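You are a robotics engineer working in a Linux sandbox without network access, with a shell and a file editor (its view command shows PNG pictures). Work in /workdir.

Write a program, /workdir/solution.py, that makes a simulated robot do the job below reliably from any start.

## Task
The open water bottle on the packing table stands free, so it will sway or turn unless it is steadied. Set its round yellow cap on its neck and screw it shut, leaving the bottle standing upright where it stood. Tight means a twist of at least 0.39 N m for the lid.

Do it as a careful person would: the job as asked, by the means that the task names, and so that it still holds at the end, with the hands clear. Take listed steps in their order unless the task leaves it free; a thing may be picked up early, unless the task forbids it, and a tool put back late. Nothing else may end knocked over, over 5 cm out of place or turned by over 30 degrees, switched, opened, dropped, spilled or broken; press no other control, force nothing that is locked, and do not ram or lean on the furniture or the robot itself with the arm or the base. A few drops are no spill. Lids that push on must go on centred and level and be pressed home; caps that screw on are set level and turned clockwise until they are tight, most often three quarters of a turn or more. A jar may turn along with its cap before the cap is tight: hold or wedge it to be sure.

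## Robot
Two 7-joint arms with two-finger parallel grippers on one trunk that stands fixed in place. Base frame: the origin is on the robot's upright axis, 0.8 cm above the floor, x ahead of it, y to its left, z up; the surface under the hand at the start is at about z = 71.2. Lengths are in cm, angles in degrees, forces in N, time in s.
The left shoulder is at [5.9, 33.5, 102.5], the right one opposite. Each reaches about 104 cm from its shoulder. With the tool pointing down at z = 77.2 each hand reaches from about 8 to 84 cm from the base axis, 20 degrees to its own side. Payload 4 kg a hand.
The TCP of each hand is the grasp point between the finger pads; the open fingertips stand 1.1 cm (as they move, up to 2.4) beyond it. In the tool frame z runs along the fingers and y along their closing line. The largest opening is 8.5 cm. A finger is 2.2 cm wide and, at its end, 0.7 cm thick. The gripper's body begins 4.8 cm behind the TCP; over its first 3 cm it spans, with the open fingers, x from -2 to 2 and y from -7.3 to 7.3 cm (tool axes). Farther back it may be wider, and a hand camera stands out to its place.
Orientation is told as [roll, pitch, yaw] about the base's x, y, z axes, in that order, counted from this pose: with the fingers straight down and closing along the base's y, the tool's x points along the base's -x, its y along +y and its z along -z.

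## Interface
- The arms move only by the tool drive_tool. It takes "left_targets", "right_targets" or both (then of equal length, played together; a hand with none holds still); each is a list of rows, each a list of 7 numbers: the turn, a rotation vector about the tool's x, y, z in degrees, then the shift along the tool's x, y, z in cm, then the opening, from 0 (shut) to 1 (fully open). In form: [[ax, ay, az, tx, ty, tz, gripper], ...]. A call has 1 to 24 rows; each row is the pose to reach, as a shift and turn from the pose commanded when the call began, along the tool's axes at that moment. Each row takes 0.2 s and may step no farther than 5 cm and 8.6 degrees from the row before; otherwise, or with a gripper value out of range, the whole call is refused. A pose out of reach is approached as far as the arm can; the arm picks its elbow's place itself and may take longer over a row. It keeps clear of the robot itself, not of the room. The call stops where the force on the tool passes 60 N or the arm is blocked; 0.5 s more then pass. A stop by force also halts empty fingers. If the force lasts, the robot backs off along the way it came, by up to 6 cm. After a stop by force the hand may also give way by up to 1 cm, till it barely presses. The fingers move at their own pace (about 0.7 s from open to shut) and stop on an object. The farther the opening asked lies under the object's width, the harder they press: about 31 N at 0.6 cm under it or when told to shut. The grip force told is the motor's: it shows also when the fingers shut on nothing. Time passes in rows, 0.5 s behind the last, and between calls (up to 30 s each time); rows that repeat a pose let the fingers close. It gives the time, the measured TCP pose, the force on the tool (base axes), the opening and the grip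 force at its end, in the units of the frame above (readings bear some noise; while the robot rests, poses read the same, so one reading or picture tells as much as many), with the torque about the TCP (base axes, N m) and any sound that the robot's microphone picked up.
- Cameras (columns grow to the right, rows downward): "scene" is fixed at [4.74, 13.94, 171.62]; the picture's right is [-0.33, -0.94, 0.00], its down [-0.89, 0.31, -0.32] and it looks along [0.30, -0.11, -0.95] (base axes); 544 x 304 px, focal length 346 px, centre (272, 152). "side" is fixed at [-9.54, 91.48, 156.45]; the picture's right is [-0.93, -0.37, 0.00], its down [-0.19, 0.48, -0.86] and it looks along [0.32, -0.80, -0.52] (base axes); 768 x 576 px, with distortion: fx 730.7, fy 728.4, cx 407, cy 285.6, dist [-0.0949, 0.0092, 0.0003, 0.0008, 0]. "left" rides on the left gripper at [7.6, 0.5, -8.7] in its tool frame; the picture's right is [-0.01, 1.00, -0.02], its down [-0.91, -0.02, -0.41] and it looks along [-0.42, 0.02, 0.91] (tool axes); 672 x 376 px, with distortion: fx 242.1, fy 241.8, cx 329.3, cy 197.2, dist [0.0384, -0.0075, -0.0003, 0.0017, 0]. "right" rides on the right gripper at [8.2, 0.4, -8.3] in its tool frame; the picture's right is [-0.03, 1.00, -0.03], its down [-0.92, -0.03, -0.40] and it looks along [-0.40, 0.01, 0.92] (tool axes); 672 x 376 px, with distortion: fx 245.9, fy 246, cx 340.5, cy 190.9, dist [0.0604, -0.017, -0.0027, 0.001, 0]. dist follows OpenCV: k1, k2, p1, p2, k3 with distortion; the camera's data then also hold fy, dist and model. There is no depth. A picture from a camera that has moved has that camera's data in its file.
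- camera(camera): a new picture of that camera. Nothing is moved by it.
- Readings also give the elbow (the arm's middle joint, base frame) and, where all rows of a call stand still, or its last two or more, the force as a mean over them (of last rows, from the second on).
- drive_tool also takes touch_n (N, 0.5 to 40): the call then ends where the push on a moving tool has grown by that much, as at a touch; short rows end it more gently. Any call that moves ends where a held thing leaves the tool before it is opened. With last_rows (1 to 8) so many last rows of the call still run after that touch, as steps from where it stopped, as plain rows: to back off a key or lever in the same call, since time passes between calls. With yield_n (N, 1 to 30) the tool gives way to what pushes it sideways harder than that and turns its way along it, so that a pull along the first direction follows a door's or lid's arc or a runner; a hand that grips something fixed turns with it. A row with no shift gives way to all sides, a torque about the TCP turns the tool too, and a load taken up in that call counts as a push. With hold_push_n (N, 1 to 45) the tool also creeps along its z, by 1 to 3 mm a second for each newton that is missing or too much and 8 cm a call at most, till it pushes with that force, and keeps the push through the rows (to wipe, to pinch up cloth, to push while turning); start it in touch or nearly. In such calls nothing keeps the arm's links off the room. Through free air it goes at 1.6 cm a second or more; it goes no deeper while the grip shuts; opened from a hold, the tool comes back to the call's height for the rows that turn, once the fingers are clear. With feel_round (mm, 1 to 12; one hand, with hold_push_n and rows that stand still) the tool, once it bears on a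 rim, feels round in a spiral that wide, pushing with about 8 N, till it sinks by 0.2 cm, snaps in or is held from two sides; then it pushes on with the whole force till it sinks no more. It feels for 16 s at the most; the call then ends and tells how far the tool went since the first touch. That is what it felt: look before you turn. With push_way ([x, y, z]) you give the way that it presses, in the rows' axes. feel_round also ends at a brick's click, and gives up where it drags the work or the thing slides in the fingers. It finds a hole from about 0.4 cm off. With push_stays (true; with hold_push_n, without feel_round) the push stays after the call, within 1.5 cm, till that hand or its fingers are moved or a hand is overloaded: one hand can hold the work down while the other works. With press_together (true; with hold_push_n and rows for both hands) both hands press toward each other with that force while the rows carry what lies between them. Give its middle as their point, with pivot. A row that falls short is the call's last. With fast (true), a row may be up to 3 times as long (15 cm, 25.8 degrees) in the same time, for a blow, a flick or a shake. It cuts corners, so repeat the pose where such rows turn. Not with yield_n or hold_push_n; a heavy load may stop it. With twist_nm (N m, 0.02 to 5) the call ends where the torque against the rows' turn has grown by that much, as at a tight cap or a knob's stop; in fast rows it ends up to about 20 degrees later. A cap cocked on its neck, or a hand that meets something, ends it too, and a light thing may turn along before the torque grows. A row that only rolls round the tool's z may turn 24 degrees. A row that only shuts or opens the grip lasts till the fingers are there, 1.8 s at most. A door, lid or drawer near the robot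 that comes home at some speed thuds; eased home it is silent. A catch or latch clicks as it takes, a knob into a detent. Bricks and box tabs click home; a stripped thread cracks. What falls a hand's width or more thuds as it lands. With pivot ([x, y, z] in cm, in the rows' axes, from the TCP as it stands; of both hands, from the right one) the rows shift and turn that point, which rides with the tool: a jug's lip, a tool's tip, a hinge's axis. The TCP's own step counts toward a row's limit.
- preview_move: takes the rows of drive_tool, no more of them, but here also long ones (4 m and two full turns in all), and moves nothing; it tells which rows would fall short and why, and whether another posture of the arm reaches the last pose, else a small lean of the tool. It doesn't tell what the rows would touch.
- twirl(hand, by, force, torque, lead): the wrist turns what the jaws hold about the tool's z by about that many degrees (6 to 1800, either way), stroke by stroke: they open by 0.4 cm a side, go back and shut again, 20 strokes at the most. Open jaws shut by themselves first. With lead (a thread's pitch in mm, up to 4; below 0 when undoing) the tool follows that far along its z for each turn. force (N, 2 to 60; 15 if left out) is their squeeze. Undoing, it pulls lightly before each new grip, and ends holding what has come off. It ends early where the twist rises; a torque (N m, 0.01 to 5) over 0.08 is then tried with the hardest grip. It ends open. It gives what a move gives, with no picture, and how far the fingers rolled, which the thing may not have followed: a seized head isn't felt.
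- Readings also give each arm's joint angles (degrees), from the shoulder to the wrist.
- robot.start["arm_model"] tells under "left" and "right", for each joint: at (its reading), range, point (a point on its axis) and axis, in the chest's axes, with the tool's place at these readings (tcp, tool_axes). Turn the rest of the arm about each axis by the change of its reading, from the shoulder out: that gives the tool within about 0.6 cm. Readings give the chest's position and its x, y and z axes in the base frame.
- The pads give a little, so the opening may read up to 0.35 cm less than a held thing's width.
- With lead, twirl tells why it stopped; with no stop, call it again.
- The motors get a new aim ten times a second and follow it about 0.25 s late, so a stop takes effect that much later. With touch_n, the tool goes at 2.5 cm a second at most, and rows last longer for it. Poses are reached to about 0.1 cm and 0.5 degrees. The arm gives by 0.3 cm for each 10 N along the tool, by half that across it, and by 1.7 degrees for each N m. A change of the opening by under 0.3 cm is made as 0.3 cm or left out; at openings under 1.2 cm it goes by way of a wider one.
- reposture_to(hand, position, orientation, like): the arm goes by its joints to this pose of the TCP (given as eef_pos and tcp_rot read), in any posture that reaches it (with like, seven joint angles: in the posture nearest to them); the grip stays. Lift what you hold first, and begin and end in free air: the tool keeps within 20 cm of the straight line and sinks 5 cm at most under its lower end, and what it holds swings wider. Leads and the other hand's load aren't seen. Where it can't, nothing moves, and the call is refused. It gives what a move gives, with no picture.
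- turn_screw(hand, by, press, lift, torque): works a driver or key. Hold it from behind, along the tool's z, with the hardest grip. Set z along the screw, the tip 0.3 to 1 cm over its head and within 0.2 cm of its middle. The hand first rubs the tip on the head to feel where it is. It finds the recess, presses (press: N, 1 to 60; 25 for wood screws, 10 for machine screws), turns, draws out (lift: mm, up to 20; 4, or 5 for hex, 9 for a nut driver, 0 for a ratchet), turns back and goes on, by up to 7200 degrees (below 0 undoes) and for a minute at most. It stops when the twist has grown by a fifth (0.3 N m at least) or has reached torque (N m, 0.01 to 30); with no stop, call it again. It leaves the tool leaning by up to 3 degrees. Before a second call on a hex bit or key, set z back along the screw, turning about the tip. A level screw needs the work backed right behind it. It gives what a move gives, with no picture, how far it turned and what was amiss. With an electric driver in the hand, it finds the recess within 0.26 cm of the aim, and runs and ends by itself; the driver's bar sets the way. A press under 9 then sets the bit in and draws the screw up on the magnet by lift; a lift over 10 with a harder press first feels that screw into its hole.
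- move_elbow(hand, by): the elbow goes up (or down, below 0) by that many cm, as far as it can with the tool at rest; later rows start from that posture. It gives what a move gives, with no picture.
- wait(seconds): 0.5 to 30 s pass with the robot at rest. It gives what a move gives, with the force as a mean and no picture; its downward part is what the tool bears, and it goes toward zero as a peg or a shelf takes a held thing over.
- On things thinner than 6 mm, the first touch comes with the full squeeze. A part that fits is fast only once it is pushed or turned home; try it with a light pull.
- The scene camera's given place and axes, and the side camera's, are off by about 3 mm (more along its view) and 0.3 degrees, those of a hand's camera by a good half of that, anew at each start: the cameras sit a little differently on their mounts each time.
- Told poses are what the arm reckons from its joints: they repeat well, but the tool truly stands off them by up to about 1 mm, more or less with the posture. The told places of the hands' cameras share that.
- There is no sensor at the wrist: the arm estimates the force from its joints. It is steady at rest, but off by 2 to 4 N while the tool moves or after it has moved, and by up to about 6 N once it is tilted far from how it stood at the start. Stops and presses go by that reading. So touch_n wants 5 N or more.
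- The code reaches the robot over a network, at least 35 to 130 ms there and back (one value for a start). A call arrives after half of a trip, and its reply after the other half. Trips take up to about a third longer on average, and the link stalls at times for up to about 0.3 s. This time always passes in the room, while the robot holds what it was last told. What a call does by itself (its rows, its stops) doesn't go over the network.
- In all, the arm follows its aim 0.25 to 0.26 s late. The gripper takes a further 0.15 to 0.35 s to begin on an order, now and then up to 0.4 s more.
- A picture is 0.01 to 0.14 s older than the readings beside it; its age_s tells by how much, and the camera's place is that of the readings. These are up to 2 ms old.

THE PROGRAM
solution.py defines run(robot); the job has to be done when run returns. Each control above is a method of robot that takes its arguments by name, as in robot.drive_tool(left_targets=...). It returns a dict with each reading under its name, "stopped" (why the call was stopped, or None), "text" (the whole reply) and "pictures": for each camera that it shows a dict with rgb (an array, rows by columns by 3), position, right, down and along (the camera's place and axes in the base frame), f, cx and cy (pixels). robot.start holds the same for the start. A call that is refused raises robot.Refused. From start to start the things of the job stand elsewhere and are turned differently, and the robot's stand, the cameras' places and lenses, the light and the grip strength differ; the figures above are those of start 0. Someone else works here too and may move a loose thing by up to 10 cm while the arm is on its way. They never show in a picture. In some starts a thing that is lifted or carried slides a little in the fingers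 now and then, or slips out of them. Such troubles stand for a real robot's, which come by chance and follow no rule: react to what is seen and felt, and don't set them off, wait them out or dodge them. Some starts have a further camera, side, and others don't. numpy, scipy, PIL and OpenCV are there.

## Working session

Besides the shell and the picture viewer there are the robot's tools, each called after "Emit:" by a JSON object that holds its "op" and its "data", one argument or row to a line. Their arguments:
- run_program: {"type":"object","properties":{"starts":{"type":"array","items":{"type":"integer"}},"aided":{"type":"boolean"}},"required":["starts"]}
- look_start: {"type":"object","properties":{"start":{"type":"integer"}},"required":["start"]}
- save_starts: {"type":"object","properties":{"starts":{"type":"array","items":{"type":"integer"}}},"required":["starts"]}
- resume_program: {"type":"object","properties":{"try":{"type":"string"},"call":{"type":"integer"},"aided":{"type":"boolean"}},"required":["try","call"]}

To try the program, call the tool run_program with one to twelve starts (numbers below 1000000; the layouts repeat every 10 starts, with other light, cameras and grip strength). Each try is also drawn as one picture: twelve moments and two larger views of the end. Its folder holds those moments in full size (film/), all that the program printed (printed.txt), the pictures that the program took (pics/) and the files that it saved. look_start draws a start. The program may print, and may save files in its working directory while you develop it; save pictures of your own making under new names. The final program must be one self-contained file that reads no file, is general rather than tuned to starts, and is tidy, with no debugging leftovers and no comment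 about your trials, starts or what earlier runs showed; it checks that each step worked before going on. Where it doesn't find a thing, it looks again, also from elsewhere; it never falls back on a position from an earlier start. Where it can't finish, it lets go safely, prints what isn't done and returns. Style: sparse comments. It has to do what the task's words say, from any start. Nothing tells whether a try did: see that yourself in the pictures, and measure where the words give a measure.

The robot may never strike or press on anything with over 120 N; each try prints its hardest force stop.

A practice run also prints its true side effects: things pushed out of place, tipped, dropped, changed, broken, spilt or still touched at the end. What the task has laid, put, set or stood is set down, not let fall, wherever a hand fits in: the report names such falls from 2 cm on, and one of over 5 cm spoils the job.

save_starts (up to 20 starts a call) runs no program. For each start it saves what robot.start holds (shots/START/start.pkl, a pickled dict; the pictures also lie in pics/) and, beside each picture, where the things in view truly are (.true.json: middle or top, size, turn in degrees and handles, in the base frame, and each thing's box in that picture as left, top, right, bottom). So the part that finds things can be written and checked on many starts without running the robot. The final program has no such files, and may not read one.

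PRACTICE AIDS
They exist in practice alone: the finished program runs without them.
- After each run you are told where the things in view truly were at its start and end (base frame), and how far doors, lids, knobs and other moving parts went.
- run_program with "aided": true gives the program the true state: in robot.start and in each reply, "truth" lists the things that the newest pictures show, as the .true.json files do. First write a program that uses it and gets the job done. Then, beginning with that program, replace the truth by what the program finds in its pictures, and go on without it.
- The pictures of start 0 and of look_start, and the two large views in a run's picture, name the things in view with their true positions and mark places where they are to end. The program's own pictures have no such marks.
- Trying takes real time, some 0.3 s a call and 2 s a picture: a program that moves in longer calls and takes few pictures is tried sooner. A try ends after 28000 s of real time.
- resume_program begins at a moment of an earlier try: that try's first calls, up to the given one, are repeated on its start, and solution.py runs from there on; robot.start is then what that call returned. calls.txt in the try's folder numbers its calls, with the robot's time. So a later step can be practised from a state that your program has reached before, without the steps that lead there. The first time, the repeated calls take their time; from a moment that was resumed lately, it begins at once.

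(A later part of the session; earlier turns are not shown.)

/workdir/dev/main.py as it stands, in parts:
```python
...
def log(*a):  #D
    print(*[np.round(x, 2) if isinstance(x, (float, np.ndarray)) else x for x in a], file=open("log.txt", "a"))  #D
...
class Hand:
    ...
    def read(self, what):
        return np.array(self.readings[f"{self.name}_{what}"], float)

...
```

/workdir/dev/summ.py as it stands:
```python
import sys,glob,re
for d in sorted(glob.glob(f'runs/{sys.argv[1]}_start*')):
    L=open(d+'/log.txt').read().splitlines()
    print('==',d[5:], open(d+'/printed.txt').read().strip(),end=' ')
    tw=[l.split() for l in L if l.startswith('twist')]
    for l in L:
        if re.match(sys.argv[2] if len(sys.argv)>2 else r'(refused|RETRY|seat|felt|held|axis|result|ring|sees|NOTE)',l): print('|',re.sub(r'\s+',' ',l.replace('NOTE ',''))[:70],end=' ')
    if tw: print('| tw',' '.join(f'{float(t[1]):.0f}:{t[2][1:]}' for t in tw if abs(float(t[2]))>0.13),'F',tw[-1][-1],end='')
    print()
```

```bash
cd /workdir && cp dev/main.py solution.py; python dev/summ.py 043 '(RETRY|seat|felt|held|result|NOTE (hollow|---|tight))' | cut -c1-900
```

```text
== 043_start10 Traceback (most recent call last):
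  File "<frozen runpy>", line 203, in _run_module_as_main
  File "<frozen runpy>", line 88, in _run_code
  File "solution.py", line 860, in run
    job.close_bottle()
    ~~~~~~~~~~~~~~~~^^
  File "solution.py", line 793, in close_bottle
    self.pick_cap()
    ~~~~~~~~~~~~~^^
  File "solution.py", line 605, in pick_cap
    sightings, heading = self.locate_cap()
                         ~~~~~~~~~~~~~~~^^
  File "solution.py", line 583, in locate_cap
    right, cap = self.right, self.find_cap()
                             ~~~~~~~~~~~~~^^
  File "solution.py", line 550, in find_cap
    raise Failed("the cap wasn't found")
<run_path>.Failed: the cap wasn't found | hollow 0.9038328 | held [ 0.02 0.02 -0.35] | ---- real 
== 043_start3  | hollow 0.9251352 | held [-0.02 0.09 0.08] | ---- real | hollow 0.5283811 | held [-0.01 0.05 0.01] | seat [-0.04 -0.03 0.73] [-0.3 1.4 0.4] | felt [-0.05 0.13 0.09] [-0.2 0.5 0. ] stopped in row 2 (right hand): i | tight 268.0 0.59 | result [ 0.17 -0.33 0. ] 0.9896278 0.9933355 | tw 250:.18 253:.29 256:.35 259:.47 262:.53 265:.59 268:.65 F 16.9
== 043_start5 Traceback (most recent call last):
  File "<frozen runpy>", line 203, in _run_module_as_main
  File "<frozen runpy>", line 88, in _run_code
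  File "solution.py", line 852, in run
    seat = job.seat_cap()
  File "solution.py", line 705, in seat_cap
    axes, ring = attitude(heading, self.lean), self.locate_neck(heading)
                                               ~~~~~~~~~~~~~~~~^^^^^^^^^
  File "solution.py", line 638, in locate_neck
    self.check_cap_held()
    ~~~~~~~~~~~~~~~~~~~^^
  File "solution.py", line 579, in check_cap_held
    raise Retry("the cap isn't in the fingers")
<run_path>.Retry: the cap isn't in the fingers | hollow 0.9495076 
```

```bash
cd /workdir && grep -A48 'NOTE in_hand' runs/043_start10/log.txt | cut -c1-170
```

```text
NOTE in_hand [ 0.03 -0.04  1.84] [-0.03 -0.02  1.91]
    50.8 r [ 45.86 -10.28  76.88] e 0.07 o 3.12 17.5 [30, 42, 1, 104, -2, 34, 3]  
    53.0 r [ 45.86 -10.3   99.36] e 0.02 o 3.12 20.6 [30, 23, 1, 87, 0, 70, 1]  
    55.5 r [23.91  6.52 98.26] e 0.07 o 3.12 20.4 [60, 21, -7, 93, 3, 66, -37]  
pic 18 right locate_neck [([26.3, 12.1, 83.1], 163.0, 0), ([23.9, 6.5, 96.0], 133.0, 1)]
    56.9 r [19.79 13.41 98.15] e 0.06 o 3.12 20.8 [68, 27, -8, 84, 4, 69, -45]  
pic 19 right locate_neck [([26.3, 12.1, 83.1], 163.0, 0), ([19.7, 13.4, 95.9], 133.0, 1)]
ring [26.26 12.18 92.35] [-0.01  0.   -0.  ] [0.66 0.75]
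pic 20 right sight_cap [([26.3, 12.1, 83.1], 163.0, 0), ([19.7, 13.4, 95.9], 133.0, 1)]
sight [20.02 13.58 96.24] 0.9948233 0.31
held [ 0.02  0.02 -0.35]
    58.3 r [26.16 12.01 97.72] e 0.06 o 3.12 20.8 [62, 28, -6, 82, 3, 69, -36]  
    61.2 r [26.13 12.1  96.59] e 1.4 o 3.12 20.5 [62, 29, -6, 83, 3, 68, -37] stopped in row 12 (right hand): the force on the tool changed by as mu 
    62.5 r [26.13 12.1  96.58] e 0.01 o 5.52 0.0 [62, 29, -6, 83, 3, 68, -37]  
    63.5 r [ 26.07  12.01 100.68] e 0.07 o 5.52 0.1 [62, 27, -6, 79, 2, 74, -37]  
    66.5 r [27.26 11.04 98.72] e 0.08 o 5.52 0.0 [-13, 46, -76, 121, -7, 11, 69]  
    68.3 r [27.15 11.08 98.64] e 0.08 o 5.52 0.0 [-14, 95, -86, 104, 3, 39, 93]  
    69.8 r [27.2  10.97 93.91] e 0.05 o 5.52 0.0 [-14, 100, -83, 102, 6, 40, 97]  
pic 21 right seat_upturned_cap [([26.3, 12.2, 83.1], 164.0, 0), ([26.9, 12.5, 93.8], 130.0, 0)]
    75.5 r [27.21 11.   93.93] e 0.04 o 3.52 22.1 [-14, 100, -83, 102, 6, 41, 97]  
    76.9 r [27.22 10.97 98.62] e 0.07 o 2.92 0.0 [-15, 95, -86, 104, 3, 39, 93]  
    78.3 r [ 31.06   6.42 107.71] e 0.1 o 2.92 0.0 [-20, 86, -92, 99, -3, 50, 88]  
    81.2 r [ 30.96   6.34 107.58] e 0.09 o 2.92 0.0 [-18, 69, -71, 100, -33, 57, 25]  
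    84.4 r [ 31.01   6.37 107.66] e 0.02 o 2.92 0.1 [-11, 56, -51, 100, -51, 70, -50]  
    86.0 r [27.17 11.07 98.72] e 0.08 o 2.92 0.1 [-4, 67, -49, 104, -53, 59, -37]  
    86.8 r [27.25 11.02 95.88] e 0.05 o 2.92 0.0 [-3, 70, -47, 103, -52, 59, -35]  
    87.5 r [27.17 11.04 95.38] e 0.27 o 2.92 0.4 [-3, 70, -47, 103, -52, 58, -34]  
    88.3 r [27.16 11.06 95.35] e 0.25 o 2.92 0.7 [-3, 70, -47, 103, -52, 59, -34]  
    89.0 r [27.18 11.06 95.31] e 0.21 o 2.92 0.1 [-3, 71, -47, 103, -52, 59, -34]  
    89.8 r [27.12 11.07 95.3 ] e 0.21 o 2.92 0.7 [-3, 71, -47, 103, -52, 59, -34]  
    90.6 r [27.18 11.07 95.26] e 0.16 o 2.92 0.6 [-3, 71, -47, 103, -52, 59, -34]  
    91.5 r [27.14 11.09 95.29] e 1.88 o 2.92 0.1 [-3, 71, -47, 103, -52, 58, -34] stopped in row 2 (right hand): the force on the tool changed by as muc 
    92.7 r [27.19 11.08 95.25] e 0.06 o 5.52 0.1 [-3, 71, -47, 103, -52, 59, -34]  
    93.6 r [27.18 10.97 98.7 ] e 0.07 o 5.52 0.0 [-4, 66, -48, 104, -54, 60, -37]  
    95.0 r [ 30.99   6.39 107.67] e 0.03 o 5.52 0.0 [-10, 55, -50, 100, -52, 72, -49]  
    98.1 r [ 31.04   6.35 107.66] e 0.05 o 5.52 0.1 [-18, 68, -70, 100, -35, 58, 27]  
    101.1 r [ 30.99   6.41 107.65] e 0.05 o 5.52 0.1 [-20, 85, -91, 100, -6, 49, 90]  
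    102.6 r [27.14 10.99 98.59] e 0.1 o 5.52 0.0 [-14, 94, -84, 104, 0, 40, 97]  
    103.3 r [27.17 10.97 98.61] e 0.04 o 5.52 0.0 [-14, 94, -84, 104, 0, 40, 97]  
    104.1 r [27.17 10.97 98.61] e 0.08 o 5.52 0.0 [-14, 94, -84, 104, 0, 40, 97]  
    105.9 r [27.3  11.01 98.67] e 0.1 o 5.52 0.0 [-13, 46, -76, 122, -10, 10, 71]  
    108.9 r [ 26.06  12.05 100.76] e 0.09 o 5.52 0.1 [64, 27, -3, 78, 2, 75, -36]  
    110.7 r [26.05 12.12 95.62] e 0.13 o 5.52 0.1 [64, 29, -4, 84, 2, 66, -36]  
    111.5 r [26.11 12.15 96.29] e 0.08 o 5.52 0.0 [64, 29, -4, 84, 2, 67, -36]  
pic 22 right run [([26.3, 12.3, 83.2], 167.0, 3), ([26.9, 12.1, 93.5], 133.0, 3)]
    113.0 r [26.02 12.2  96.47] e 0.21 o 2.56 0.0 [63, 29, -4, 84, 2, 67, -36] stopped in row 1 (right hand): the held thing left the tool; the comma 
    113.6 r [26.01 12.11 96.44] e 0.1 o 2.96 0.0 [63, 29, -4, 84, 2, 67, -36] stopped in row 1 (right hand): the held thing left the tool; the comma 
    114.3 r [26.01 12.11 96.45] e 0.01 o 2.96 0.0 [63, 29, -4, 84, 2, 67, -36]  
    115.5 r [26.01 12.11 96.45] e 0.0 o 5.56 0.0 [63, 29, -4, 84, 2, 67, -36]  
```

Emit:
{"op": "run_program", "data": {
  "starts": [109,5,112,113,114,115,116,117,118,119,120,121],
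  "aided": true
}}

```text
start 109: the program ran to its end; ended at 144 s after 109 calls; force stops 0; side effects: none; picture: runs/044_start109/film.png
truly, at the start (base frame, cm): water bottle middle [68.2, 7.2, 83.4], turned 65.0 degrees
truly, at the end (base frame, cm): water bottle middle [68.1, 7.1, 83.4], turned 67.0 degrees; lid middle [68.1, 7.1, 93.8], turned 142.0 degrees; sponge middle [86.9, 30.3, 74.4]; storage box rear latch middle [97.3, 13.3, 86.8], turned to 92.0 degrees (shut 0.0, open 120.0); spare zip bag middle [94.5, 2.6, 73.2]; spare zip bag middle [94.4, 2.7, 72.9]; spare zip bag middle [94.3, 1.8, 72.9]; spare zip bag middle [94.4, 2.0, 73.1]; spare zip bag middle [94.8, 2.4, 73.0]; spare zip bag middle [94.9, 2.3, 72.8]; cotton swab middle [99.5, 25.0, 74.9], turned 111.0 degrees; cotton swab middle [100.3, 24.5, 75.6], turned 113.0 degrees; cotton swab middle [100.7, 24.6, 74.6], turned 93.0 degrees; cotton swab middle [103.3, 23.0, 77.5], turned 97.0 degrees; cotton swab middle [104.4, 19.6, 77.6], turned 161.0 degrees; cotton swab middle [103.6, 21.3, 74.5], turned 148.0 degrees
truly, parts that move: storage box rear latch turns from 0 (shut) to 120 (open) degrees: 92 at the start, 92 to 92 on the way, 92 at the end

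start 5: the program ran to its end; ended at 226 s after 176 calls; force stops 0; side effects: none; picture: runs/044_start5/film.png
truly, at the start (base frame, cm): water bottle middle [74.5, 14.9, 81.9], turned -31.0 degrees
truly, at the end (base frame, cm): water bottle middle [74.7, 15.1, 81.9], turned -42.0 degrees; lid middle [74.7, 15.1, 92.3], turned -148.0 degrees; sponge middle [85.1, 19.7, 72.9]; storage box rear latch middle [94.0, 3.6, 85.2], turned to 92.0 degrees (shut 0.0, open 120.0); card packing tray middle [97.0, 36.6, 74.3], turned 87.0 degrees; cotton swab middle [98.0, 14.8, 73.3], turned 102.0 degrees; cotton swab middle [98.7, 14.2, 74.1], turned 104.0 degrees; cotton swab middle [100.5, 13.9, 76.2], turned 112.0 degrees; cotton swab middle [99.1, 14.2, 73.0], turned 84.0 degrees; cotton swab middle [100.1, 17.3, 72.6], turned 163.0 degrees; cotton swab middle [100.7, 12.7, 75.4], turned -78.0 degrees; cotton swab middle [101.5, 12.2, 76.0], turned 87.0 degrees; cotton swab middle [100.3, 14.5, 73.6], turned 105.0 degrees; cotton swab middle [100.1, 15.3, 72.2], turned 87.0 degrees; cotton swab middle [100.3, 14.6, 72.9], turned -103.0 degrees; cotton swab middle [101.4, 11.6, 75.4], turned 111.0 degrees
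truly, parts that move: storage box rear latch turns from 0 (shut) to 120 (open) degrees: 92 at the start, 92 to 92 on the way, 92 at the end

start 112: the program ran to its end; ended at 143 s after 107 calls; force stops 0; side effects: none; picture: runs/044_start112/film.png
truly, at the start (base frame, cm): water bottle middle [38.2, 30.0, 82.3], turned -159.0 degrees; storage box rear latch middle [61.4, 12.2, 85.7], turned to 92.0 degrees (shut 0.0, open 120.0); lid middle [40.9, -9.2, 72.3], turned 51.0 degrees; sponge middle [52.3, 31.5, 73.3]; spare zip bag middle [56.5, 1.4, 71.8]; spare zip bag middle [56.6, 1.6, 72.0]; spare zip bag middle [56.9, 2.2, 72.1]; spare zip bag middle [57.0, 1.9, 71.9]; spare zip bag middle [56.8, 2.3, 71.8]; spare zip bag middle [57.1, 1.8, 71.7]; cotton swab pack middle [63.0, -11.3, 76.2], turned 85.0 degrees; card packing tray middle [64.7, 45.1, 74.7], turned 87.0 degrees; cotton swab pack middle [63.4, -11.1, 74.4], turned 85.0 degrees; cotton swab pack middle [63.4, -18.3, 78.0], turned 84.0 degrees; cotton swab pack middle [65.3, -10.2, 72.6], turned 85.0 degrees; cotton swab pack middle [65.6, -18.1, 76.2], turned 85.0 degrees
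truly, at the end (base frame, cm): water bottle middle [38.4, 29.9, 82.3], turned -158.0 degrees; lid middle [38.4, 29.9, 92.7], turned 142.0 degrees; sponge middle [52.3, 31.5, 73.3]; storage box rear latch middle [61.4, 12.2, 85.7], turned to 92.0 degrees (shut 0.0, open 120.0); card packing tray middle [64.7, 45.1, 74.7], turned 87.0 degrees; cotton swab middle [65.6, 23.4, 73.8], turned 101.0 degrees; cotton swab middle [66.3, 22.7, 74.5], turned 103.0 degrees; cotton swab middle [68.0, 22.4, 76.7], turned 112.0 degrees; cotton swab middle [66.6, 22.8, 73.5], turned 83.0 degrees; cotton swab middle [68.2, 21.2, 75.8], turned -78.0 degrees; cotton swab middle [69.0, 20.8, 76.4], turned 87.0 degrees; cotton swab middle [67.8, 23.0, 74.0], turned 105.0 degrees; cotton swab middle [67.6, 25.9, 73.0], turned 162.0 degrees; cotton swab middle [68.9, 20.2, 75.8], turned 110.0 degrees; cotton swab middle [68.3, 20.6, 74.9], turned 113.0 degrees; cotton swab middle [67.8, 23.2, 73.4], turned -103.0 degrees
truly, parts that move: storage box rear latch turns from 0 (shut) to 120 (open) degrees: 92 at the start, 92 to 92 on the way, 92 at the end

start 113: the program ran to its end; ended at 159 s after 129 calls; force stops 0; side effects: none; picture: runs/044_start113/film.png
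truly, at the start (base frame, cm): water bottle middle [53.8, 15.4, 82.2], turned -174.0 degrees; lid middle [66.2, -15.8, 72.2], turned 114.0 degrees
truly, at the end (base frame, cm): water bottle middle [53.7, 15.2, 82.2], turned -174.0 degrees; lid middle [53.7, 15.2, 92.5], turned -149.0 degrees; sponge middle [69.1, 29.5, 73.2]; storage box rear latch middle [79.3, 16.3, 85.5], turned to 92.0 degrees (shut 0.0, open 120.0); cotton swab middle [81.5, 28.0, 73.6], turned 111.0 degrees; spare zip bag middle [76.5, 5.6, 71.9]; cotton swab middle [82.3, 27.5, 74.3], turned 113.0 degrees; spare zip bag middle [76.4, 5.7, 71.6]; spare zip bag middle [76.3, 4.8, 71.7]; spare zip bag middle [76.4, 5.0, 71.8]; spare zip bag middle [76.7, 5.4, 71.7]; spare zip bag middle [76.9, 5.3, 71.6]; cotton swab middle [82.7, 27.6, 73.3], turned 93.0 degrees; cotton swab middle [84.1, 27.5, 76.5], turned 121.0 degrees; cotton swab middle [83.2, 30.8, 72.8], turned 172.0 degrees; cotton swab middle [83.8, 28.0, 73.9], turned 114.0 degrees
truly, parts that move: storage box rear latch turns from 0 (shut) to 120 (open) degrees: 92 at the start, 92 to 92 on the way, 92 at the end

start 114: the program ran to its end; ended at 187 s after 155 calls; force stops 0; side effects: none; picture: runs/044_start114/film.png
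truly, at the start (base frame, cm): water bottle middle [50.1, 17.3, 82.1], turned 15.0 degrees; storage box rear latch middle [62.8, 10.7, 85.4], turned to 92.0 degrees (shut 0.0, open 120.0); lid middle [38.9, -13.3, 72.1], turned 33.0 degrees; cotton swab pack middle [64.3, -19.9, 77.7], turned 83.0 degrees; cotton swab pack middle [64.2, -13.1, 75.9], turned 89.0 degrees; cotton swab pack middle [64.5, -12.7, 74.1], turned 89.0 degrees; spare zip bag middle [57.7, 0.0, 71.6]; spare zip bag middle [57.8, 0.1, 71.7]; spare zip bag middle [58.1, 0.7, 71.8]; spare zip bag middle [58.2, 0.5, 71.6]; spare zip bag middle [58.0, 0.8, 71.5]; spare zip bag middle [58.3, 0.4, 71.4]; cotton swab pack middle [66.4, -19.7, 75.9], turned 84.0 degrees; sponge middle [57.4, 26.4, 73.0]; cotton swab pack middle [65.1, -25.9, 75.9], turned 86.0 degrees; cotton swab pack middle [66.4, -11.7, 72.3], turned 89.0 degrees
truly, at the end (base frame, cm): water bottle middle [50.1, 17.3, 82.1], turned 12.0 degrees; lid middle [50.1, 17.3, 92.4], turned -23.0 degrees; sponge middle [57.4, 26.4, 73.0]; storage box rear latch middle [62.8, 10.7, 85.4], turned to 92.0 degrees (shut 0.0, open 120.0); cotton swab middle [67.1, 21.8, 73.5], turned 100.0 degrees; cotton swab middle [67.8, 21.2, 74.2], turned 102.0 degrees; cotton swab middle [68.1, 21.2, 73.2], turned 83.0 degrees; cotton swab middle [69.5, 20.8, 76.4], turned 111.0 degrees; cotton swab middle [69.2, 24.3, 72.7], turned 161.0 degrees; cotton swab middle [69.3, 21.4, 73.7], turned 104.0 degrees; cotton swab middle [69.7, 19.6, 75.5], turned -79.0 degrees; cotton swab middle [69.3, 21.6, 73.1], turned -104.0 degrees; cotton swab middle [69.2, 22.2, 72.4], turned 85.0 degrees; cotton swab middle [69.8, 19.0, 74.7], turned 112.0 degrees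; cotton swab middle [70.5, 19.2, 76.1], turned 86.0 degrees; cotton swab middle [70.8, 23.0, 73.9], turned -162.0 degrees
truly, parts that move: storage box rear latch turns from 0 (shut) to 120 (open) degrees: 92 at the start, 92 to 92 on the way, 92 at the end

start 115: the program ran to its end; ended at 169 s after 122 calls; force stops 0; side effects: none; picture: runs/044_start115/film.png
truly, at the start (base frame, cm): water bottle middle [74.5, 14.9, 82.9], turned -31.0 degrees
truly, at the end (base frame, cm): water bottle middle [74.6, 15.0, 82.9], turned -42.0 degrees; lid middle [74.6, 15.0, 93.3], turned -136.0 degrees; sponge middle [85.1, 19.7, 73.9]; storage box rear latch middle [94.0, 3.6, 86.2], turned to 92.0 degrees (shut 0.0, open 120.0); card packing tray middle [97.0, 36.6, 75.3], turned 87.0 degrees; cotton swab middle [98.0, 14.8, 74.3], turned 102.0 degrees; cotton swab middle [98.7, 14.2, 75.1], turned 104.0 degrees; cotton swab middle [100.5, 13.9, 77.3], turned 112.0 degrees; cotton swab middle [99.1, 14.2, 74.0], turned 84.0 degrees; cotton swab middle [100.7, 12.7, 76.4], turned -78.0 degrees; cotton swab middle [100.1, 17.3, 73.6], turned 163.0 degrees; cotton swab middle [101.5, 12.2, 77.0], turned 87.0 degrees; cotton swab middle [100.3, 14.5, 74.6], turned 105.0 degrees; cotton swab middle [101.4, 11.6, 76.4], turned 111.0 degrees; cotton swab middle [100.1, 15.3, 73.2], turned 87.0 degrees; cotton swab middle [100.8, 12.0, 75.5], turned 113.0 degrees
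truly, parts that move: storage box rear latch turns from 0 (shut) to 120 (open) degrees: 92 at the start, 92 to 92 on the way, 92 at the end

start 116: the program ran to its end; ended at 132 s after 107 calls; force stops 0; side effects: none; picture: runs/044_start116/film.png
truly, at the start (base frame, cm): water bottle middle [37.2, -4.0, 82.2], turned -140.0 degrees; storage box rear latch middle [60.0, 9.3, 85.6], turned to 92.0 degrees (shut 0.0, open 120.0); sponge middle [51.4, 23.4, 73.2]; cotton swab middle [66.7, 19.5, 76.6], turned 111.0 degrees; cotton swab middle [68.0, 14.2, 76.4], turned 151.0 degrees; cotton swab middle [67.6, 17.8, 76.3], turned 86.0 degrees; cotton swab middle [66.8, 18.3, 75.7], turned -79.0 degrees; cotton swab middle [64.9, 19.8, 74.4], turned 103.0 degrees; cotton swab middle [67.5, 17.2, 75.7], turned 110.0 degrees; spare zip bag middle [55.3, -0.7, 71.9]; cotton swab middle [64.2, 20.5, 73.6], turned 101.0 degrees; spare zip bag middle [55.3, -0.6, 71.7]; spare zip bag middle [55.1, -1.3, 71.9]; spare zip bag middle [55.5, -0.9, 71.8]; cotton swab middle [66.9, 17.6, 74.8], turned 112.0 degrees; spare zip bag middle [55.0, -1.5, 71.7]
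truly, at the end (base frame, cm): water bottle middle [37.3, -4.1, 82.2], turned -138.0 degrees; lid middle [37.3, -4.1, 92.6], turned -124.0 degrees; storage box rear latch middle [60.0, 9.3, 85.6], turned to 92.0 degrees (shut 0.0, open 120.0); sponge middle [51.4, 23.4, 73.2]; spare zip bag middle [55.3, -0.7, 71.9]; spare zip bag middle [55.0, -1.5, 71.7]; spare zip bag middle [55.3, -0.6, 71.7]; spare zip bag middle [55.1, -1.3, 71.9]; spare zip bag middle [55.5, -0.9, 71.8]; spare zip bag middle [55.6, -1.0, 71.6]; cotton swab middle [64.9, 19.8, 74.4], turned 103.0 degrees; cotton swab middle [67.0, 11.9, 73.2], turned 108.0 degrees; cotton swab middle [67.9, 9.8, 74.6], turned 99.0 degrees; cotton swab middle [68.0, 14.2, 76.4], turned 151.0 degrees; cotton swab middle [66.7, 19.5, 76.6], turned 111.0 degrees; cotton swab middle [66.8, 18.3, 75.7], turned -79.0 degrees
truly, parts that move: storage box rear latch turns from 0 (shut) to 120 (open) degrees: 92 at the start, 92 to 92 on the way, 92 at the end

start 117: the program ran to its end; ended at 139 s after 112 calls; force stops 0; side effects: none; picture: runs/044_start117/film.png
truly, at the start (base frame, cm): water bottle middle [72.1, 8.0, 81.8], turned -121.0 degrees
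truly, at the end (base frame, cm): water bottle middle [72.1, 7.7, 81.8], turned -126.0 degrees; lid middle [72.1, 7.7, 92.2], turned -178.0 degrees; sponge middle [81.5, 31.1, 72.8]; storage box rear latch middle [91.9, 16.4, 85.1], turned to 92.0 degrees (shut 0.0, open 120.0); spare zip bag middle [88.8, 5.8, 71.5]; spare zip bag middle [88.7, 5.9, 71.2]; spare zip bag middle [88.5, 5.0, 71.3]; spare zip bag middle [88.6, 5.2, 71.4]; spare zip bag middle [89.0, 5.6, 71.4]; spare zip bag middle [89.1, 5.5, 71.2]; cotton swab middle [94.5, 28.0, 73.2], turned 109.0 degrees; cotton swab middle [95.3, 27.5, 73.9], turned 111.0 degrees; cotton swab middle [95.7, 27.6, 72.9], turned 91.0 degrees; cotton swab middle [97.1, 27.4, 76.1], turned 119.0 degrees; cotton swab middle [97.4, 26.2, 75.3], turned -71.0 degrees; cotton swab middle [97.6, 25.6, 74.4], turned 121.0 degrees
truly, parts that move: storage box rear latch turns from 0 (shut) to 120 (open) degrees: 92 at the start, 92 to 92 on the way, 92 at the end

start 118: the program ran to its end; ended at 129 s after 106 calls; force stops 0; side effects: none; picture: runs/044_start118/film.png
truly, at the start (base frame, cm): water bottle middle [47.7, 5.2, 82.4], turned -152.0 degrees; storage box rear latch middle [62.6, 22.6, 85.8], turned to 92.0 degrees (shut 0.0, open 120.0); lid middle [54.2, -3.2, 72.4], turned 84.0 degrees; cotton swab pack middle [68.0, -7.6, 78.1], turned 90.0 degrees; cotton swab pack middle [69.7, -24.9, 78.1], turned 93.0 degrees; cotton swab pack middle [69.4, -19.5, 76.3], turned 93.0 degrees; cotton swab pack middle [69.5, -13.4, 76.3], turned 93.0 degrees; cotton swab pack middle [70.1, -7.1, 76.3], turned 92.0 degrees; cotton swab pack middle [70.2, -18.9, 74.5], turned 93.0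 degrees; cotton swab pack middle [70.9, -25.6, 76.3], turned 93.0 degrees; cotton swab pack middle [68.7, -0.6, 76.3], turned 91.0 degrees; cotton swab pack middle [70.8, -12.7, 74.5], turned 93.0 degrees; cotton swab pack middle [70.7, -6.6, 74.5], turned 93.0 degrees; cotton swab pack middle [71.9, -24.9, 74.5], turned 93.0 degrees; cotton swab pack middle [71.2, -17.8, 72.7], turned 93.0 degrees; cotton swab pack middle [69.0, -0.3, 74.5], turned 91.0 degrees
truly, at the end (base frame, cm): water bottle middle [47.6, 5.2, 82.4], turned -152.0 degrees; lid middle [47.6, 5.2, 92.8], turned -151.0 degrees; storage box rear latch middle [62.6, 22.6, 85.8], turned to 92.0 degrees (shut 0.0, open 120.0); spare zip bag middle [59.2, 12.1, 72.1]; spare zip bag middle [58.9, 11.3, 71.9]; spare zip bag middle [59.1, 12.2, 71.9]; spare zip bag middle [59.0, 11.5, 72.1]; spare zip bag middle [59.4, 11.9, 72.0]; spare zip bag middle [59.5, 11.8, 71.8]; sponge middle [51.6, 43.1, 73.4]; cotton swab middle [71.5, 12.8, 72.0], turned 120.0 degrees; cotton swab pack middle [68.7, -0.6, 76.3], turned 91.0 degrees; cotton swab pack middle [68.0, -7.6, 78.1], turned 90.0 degrees; cotton swab pack middle [69.0, -0.3, 74.5], turned 91.0 degrees; cotton swab pack middle [70.8, 0.8, 72.7], turned 91.0 degrees; cotton swab pack middle [70.1, -7.1, 76.3], turned 92.0 degrees
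truly, parts that move: storage box rear latch turns from 0 (shut) to 120 (open) degrees: 92 at the start, 92 to 92 on the way, 92 at the end

start 119: the program ran to its end; ended at 135 s after 110 calls; force stops 0; side effects: none; picture: runs/044_start119/film.png
truly, at the start (base frame, cm): water bottle middle [68.2, 7.2, 82.4], turned 65.0 degrees
truly, at the end (base frame, cm): water bottle middle [68.3, 7.1, 82.4], turned 67.0 degrees; lid middle [68.3, 7.1, 92.8], turned 141.0 degrees; sponge middle [86.9, 30.3, 73.4]; storage box rear latch middle [97.3, 13.2, 85.8], turned to 92.0 degrees (shut 0.0, open 120.0); spare zip bag middle [94.6, 2.6, 72.1]; spare zip bag middle [94.4, 2.7, 71.9]; spare zip bag middle [94.3, 1.7, 71.9]; spare zip bag middle [94.4, 2.0, 72.1]; spare zip bag middle [94.8, 2.4, 72.0]; spare zip bag middle [94.9, 2.3, 71.8]; cotton swab middle [99.5, 25.0, 73.8], turned 111.0 degrees; cotton swab middle [100.3, 24.4, 74.6], turned 113.0 degrees; cotton swab middle [100.7, 24.6, 73.6], turned 93.0 degrees; cotton swab middle [102.1, 24.4, 76.8], turned 121.0 degrees; cotton swab middle [102.5, 23.3, 75.9], turned -69.0 degrees; cotton swab middle [101.8, 25.0, 74.1], turned 114.0 degrees
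truly, parts that move: storage box rear latch turns from 0 (shut) to 120 (open) degrees: 92 at the start, 92 to 92 on the way, 92 at the end

start 120: the program ran to its end; ended at 135 s after 108 calls; force stops 0; side effects: none; picture: runs/044_start120/film.png
truly, at the start (base frame, cm): water bottle middle [26.2, 12.2, 83.6], turned 163.0 degrees; storage box rear latch middle [55.5, 18.5, 86.9], turned to 92.0 degrees (shut 0.0, open 120.0); cotton swab pack middle [60.7, -11.6, 79.2], turned 90.0 degrees; lid middle [45.8, -10.4, 73.6], turned 139.0 degrees; cotton swab pack middle [61.4, -4.7, 77.4], turned 90.0 degrees; cotton swab pack middle [62.8, -11.2, 77.4], turned 91.0 degrees; cotton swab pack middle [62.1, -17.5, 77.4], turned 93.0 degrees; cotton swab pack middle [61.8, -4.4, 75.6], turned 90.0 degrees; cotton swab pack middle [63.4, -10.6, 75.6], turned 92.0 degrees; cotton swab pack middle [62.0, -23.6, 77.4], turned 93.0 degrees; cotton swab pack middle [63.4, -16.8, 75.6], turned 93.0 degrees; spare zip bag middle [51.7, 7.3, 73.1]; spare zip bag middle [51.8, 7.5, 73.2]; spare zip bag middle [52.0, 8.1, 73.3]; spare zip bag middle [52.2, 7.9, 73.1]; spare zip bag middle [52.3, 7.8, 73.0]
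truly, at the end (base frame, cm): water bottle middle [26.2, 12.2, 83.6], turned 163.0 degrees; lid middle [26.2, 12.2, 93.9], turned -126.0 degrees; spare zip bag middle [52.0, 8.1, 73.3]; spare zip bag middle [51.9, 8.2, 73.0]; spare zip bag middle [51.7, 7.3, 73.1]; spare zip bag middle [51.8, 7.5, 73.2]; spare zip bag middle [52.2, 7.9, 73.1]; spare zip bag middle [52.3, 7.8, 73.0]
truly, parts that move: storage box rear latch turns from 0 (shut) to 120 (open) degrees: 92 at the start, 92 to 92 on the way, 92 at the end

start 121: the program ran to its end; ended at 149 s after 120 calls; force stops 0; side effects: none; picture: runs/044_start121/film.png
truly, at the start (base frame, cm): water bottle middle [34.2, 18.3, 83.2], turned -6.0 degrees; storage box rear latch middle [64.7, 5.3, 86.5], turned to 92.0 degrees (shut 0.0, open 120.0); sponge middle [58.1, 18.4, 74.1]; lid middle [44.7, -19.5, 73.2], turned 47.0 degrees; spare zip bag middle [59.8, -5.2, 72.8]; spare zip bag middle [60.0, -4.7, 72.9]; spare zip bag middle [59.7, -5.4, 72.6]; spare zip bag middle [60.2, -4.9, 72.7]; spare zip bag middle [59.9, -4.6, 72.6]; spare zip bag middle [60.3, -5.0, 72.5]; card packing tray middle [67.5, 37.0, 75.5], turned 104.0 degrees; cotton swab pack middle [67.0, -17.8, 77.0], turned 85.0 degrees; cotton swab pack middle [66.4, -25.2, 78.8], turned 83.0 degrees; cotton swab middle [71.4, 15.5, 77.5], turned 111.0 degrees; cotton swab pack middle [67.4, -17.5, 75.2], turned 85.0 degrees; cotton swab middle [69.7, 15.8, 75.3], turned 103.0 degrees
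truly, at the end (base frame, cm): water bottle middle [34.3, 18.4, 83.2], turned -25.0 degrees; lid middle [34.3, 18.4, 93.5], turned 135.0 degrees; sponge middle [58.1, 18.4, 74.1]; storage box rear latch middle [64.7, 5.3, 86.5], turned to 92.0 degrees (shut 0.0, open 120.0); card packing tray middle [67.5, 37.0, 75.5], turned 104.0 degrees; cotton swab middle [69.0, 16.5, 74.6], turned 101.0 degrees; cotton swab middle [69.7, 15.8, 75.3], turned 103.0 degrees; spare zip bag middle [60.0, -4.7, 72.9]; cotton swab middle [71.4, 15.5, 77.5], turned 111.0 degrees; spare zip bag middle [59.9, -4.6, 72.6]; spare zip bag middle [59.8, -5.2, 72.8]; spare zip bag middle [59.7, -5.4, 72.6]; spare zip bag middle [60.2, -4.9, 72.7]; spare zip bag middle [60.3, -5.0, 72.5]; cotton swab middle [70.0, 15.9, 74.3], turned 83.0 degrees; cotton swab middle [71.6, 14.3, 76.6], turned -79.0 degrees
truly, parts that move: storage box rear latch turns from 0 (shut) to 120 (open) degrees: 92 at the start, 92 to 92 on the way, 92 at the end
```

```bash
cd /workdir && python dev/summ.py 044 '(RETRY|seat|felt|held|NOTE (tight))' | cut -c1-480
```

```text
== 044_start109  | held [-0.02 0.03 0.08] | seat [0.03 0.07 0.64] [-1.2 0.7 1.5] | felt [-0.22 0.1 -0.01] [0.3 1. 0.2] stopped in row 2 (right hand): it  | tight 265.0 0.59 | tw 250:.29 253:.29 256:.41 259:.53 262:.59 265:.65 F 17.7
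== 044_start112  | held [-0.05 0.01 0.02] | seat [-0.02 0.03 -0. ] [-0.9 -0.2 2.8] | tight 271.0 0.65 | tw 250:.18 253:.29 256:.35 259:.41 262:.47 265:.53 268:.65 271:.71 F 18.1
== 044_start113  | RETRY the cap isn't in the fingers | held [0.01 0.05 0.04] | seat [-0.01 0.13 0.03] [ 2. 0.8 -0.6] | tight 265.0 0.59 | tw 250:.29 253:.41 256:.41 259:.53 262:.59 265:.71 F 18.4
== 044_start114  | RETRY the cap isn't in the fingers | RETRY the cap isn't in the fingers | held [-0.01 0.07 0.04] | seat [-0.06 0.1 -0.03] [0.3 0.5 1.8] | tight 271.0 0.65 | tw 250:.24 253:.29 256:.35 259:.35 262:.47 265:.53 268:.65 271:.71 F 15.2
== 044_start115  | held [-0.12 0.03 -0.01] | seat [-0.04 0.06 -0.03] [-0.4 -1.1 2.6] | tight 277.0 0.59 | tw 250:.24 253:.35 256:.35 259:.47 262:.41 265:.41 268:.29 271:.35 274:.59 277:.65 F 13.4
== 044_start116  | held [0.08 0.01 0.15] | seat [ 0.02 -0.02 -0. ] [ 1.1 -1.6 2.5] | tight 265.0 0.59 | tw 250:.24 253:.35 256:.41 259:.47 262:.59 265:.65 F 14.8
== 044_start117  | held [0.03 0.01 0.04] | seat [ 0.04 -0.03 -0. ] [-1.2 -1.8 0.3] | tight 268.0 0.47 | tw 250:.29 253:.41 256:.41 259:.47 262:.47 265:.47 268:.47 F 14.8
== 044_start118  | held [0.19 0.08 0.16] | seat [0.03 0.03 0.01] [0.3 1.1 0.4] | tight 265.0 0.59 | tw 250:.29 253:.35 256:.47 259:.53 262:.59 265:.65 F 17.2
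== 044_start119  | held [0.08 0. 0.19] | seat [0.03 0.04 0.02] [-0.6 -0.9 1.1] | tight 268.0 0.59 | tw 250:.24 253:.35 256:.41 259:.47 262:.53 265:.59 268:.65 F 17.2
== 044_start120  | held [0.07 0.02 0.08] | seat [ 0.02 -0.04 -0.01] [ 0.8 -0.2 1.8] | tight 268.0 0.59 | tw 250:.24 253:.29 256:.41 259:.41 262:.53 265:.59 268:.65 F 13.0
== 044_start121  | held [0.12 0.01 0.18] | seat [0.02 0.05 0.01] [ 2.4 -1.1 -0.8] | tight 283.0 0.47 | tw 250:.24 253:.29 256:.41 259:.41 262:.41 265:.35 268:.24 274:.18 277:.24 280:.47 283:.47 F 11.4
== 044_start5  | RETRY the cap isn't in the fingers | held [-0. -0.01 0.11] | seat [-0.05 0.04 0.48] [ 1.7 4.8 -2.8] | felt [-0.01 0.2 -0.05] [ 1.8 4.3 -3.4] stopped in row 2 (right hand):  | tight 274.0 0.59 | tw 230:.18 250:.24 253:.35 256:.35 259:.35 262:.29 265:.41 268:.47 271:.59 274:.65 F 15.3
```

```bash
cd /workdir && cat > dev/drops.py <<'E'
import sys,glob,re
for d in sorted(sum([glob.glob(f'runs/{a}_start*') for a in sys.argv[1:]],[])):
    L=open(d+'/log.txt').read().splitlines()
    for i,l in enumerate(L):
        if 'held thing left' in l:
            nxt=[x for x in L[i:] if x.startswith('find_cap')][:1]
            hol=[x for x in L[i:] if 'hollow' in x][:1]
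            plan=[x for x in L[:i] if x.startswith('plan')][-1:]
            print(d[5:],re.sub(r'\s+',' ',' '.join([l.split('] e')[0]+']']+[p.split()[-2]+p.split()[-3] for p in plan]+[x[:34] for x in nxt]+[h[5:16] for h in hol])))
E
python dev/drops.py 040 041 043 044
```

```text
040_start102  53.2 r [38.04 7.48 98.53] ]10. find_cap [36.2 41.6 72.84] 0.357
040_start102  89.9 r [37.29 30.01 97.95] ]16. find_cap [106.8 12.8 72.84] 0.
040_start104  55.2 r [ 38.98 -13.22 86.28] ]2. find_cap [ 38.8 -13.2 72.41] 1.
040_start107  56.7 r [ 80.96 -10. 95.36] ]22. find_cap [93.2 -6.8 73.24] 3.290
040_start109  58.0 r [82.81 -9.34 99.83] ]26. find_cap [106.8 -2.8 73.47] 1.
041_start109  61.8 r [83.61 -9.14 96.91] ]26. find_cap [88.4 -7.8 73.48] 2.023
043_start10  113.0 r [26.02 12.2 96.47] ]0. find_cap [23.6 16.6 73. ] 0.319937
043_start10  113.6 r [26.01 12.11 96.44] ]0. find_cap [23.6 16.6 73. ] 0.319937
043_start5  58.6 r [72.41 3.03 97.7 ] ]34.
044_start113  57.0 r [ 66.18 -15.54 89.99] ]4. find_cap [ 73.6 -13.4 72.14] 1. hollow 0.88
044_start114  57.5 r [ 4.261e+01 -1.000e-02 9.774e+01] ]0. find_cap [34.8 -0.4 72.04] 1.787 hollow 0.89
044_start114  82.7 r [44.06 10.16 97.45] ]0. find_cap [43.2 8.2 72.03] 0.944 hollow 0.93
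044_start5  57.4 r [ 77.71 -12.51 91.8 ] ]34. find_cap [ 86.2 -17. 71.93] 1. hollow 0.52
```

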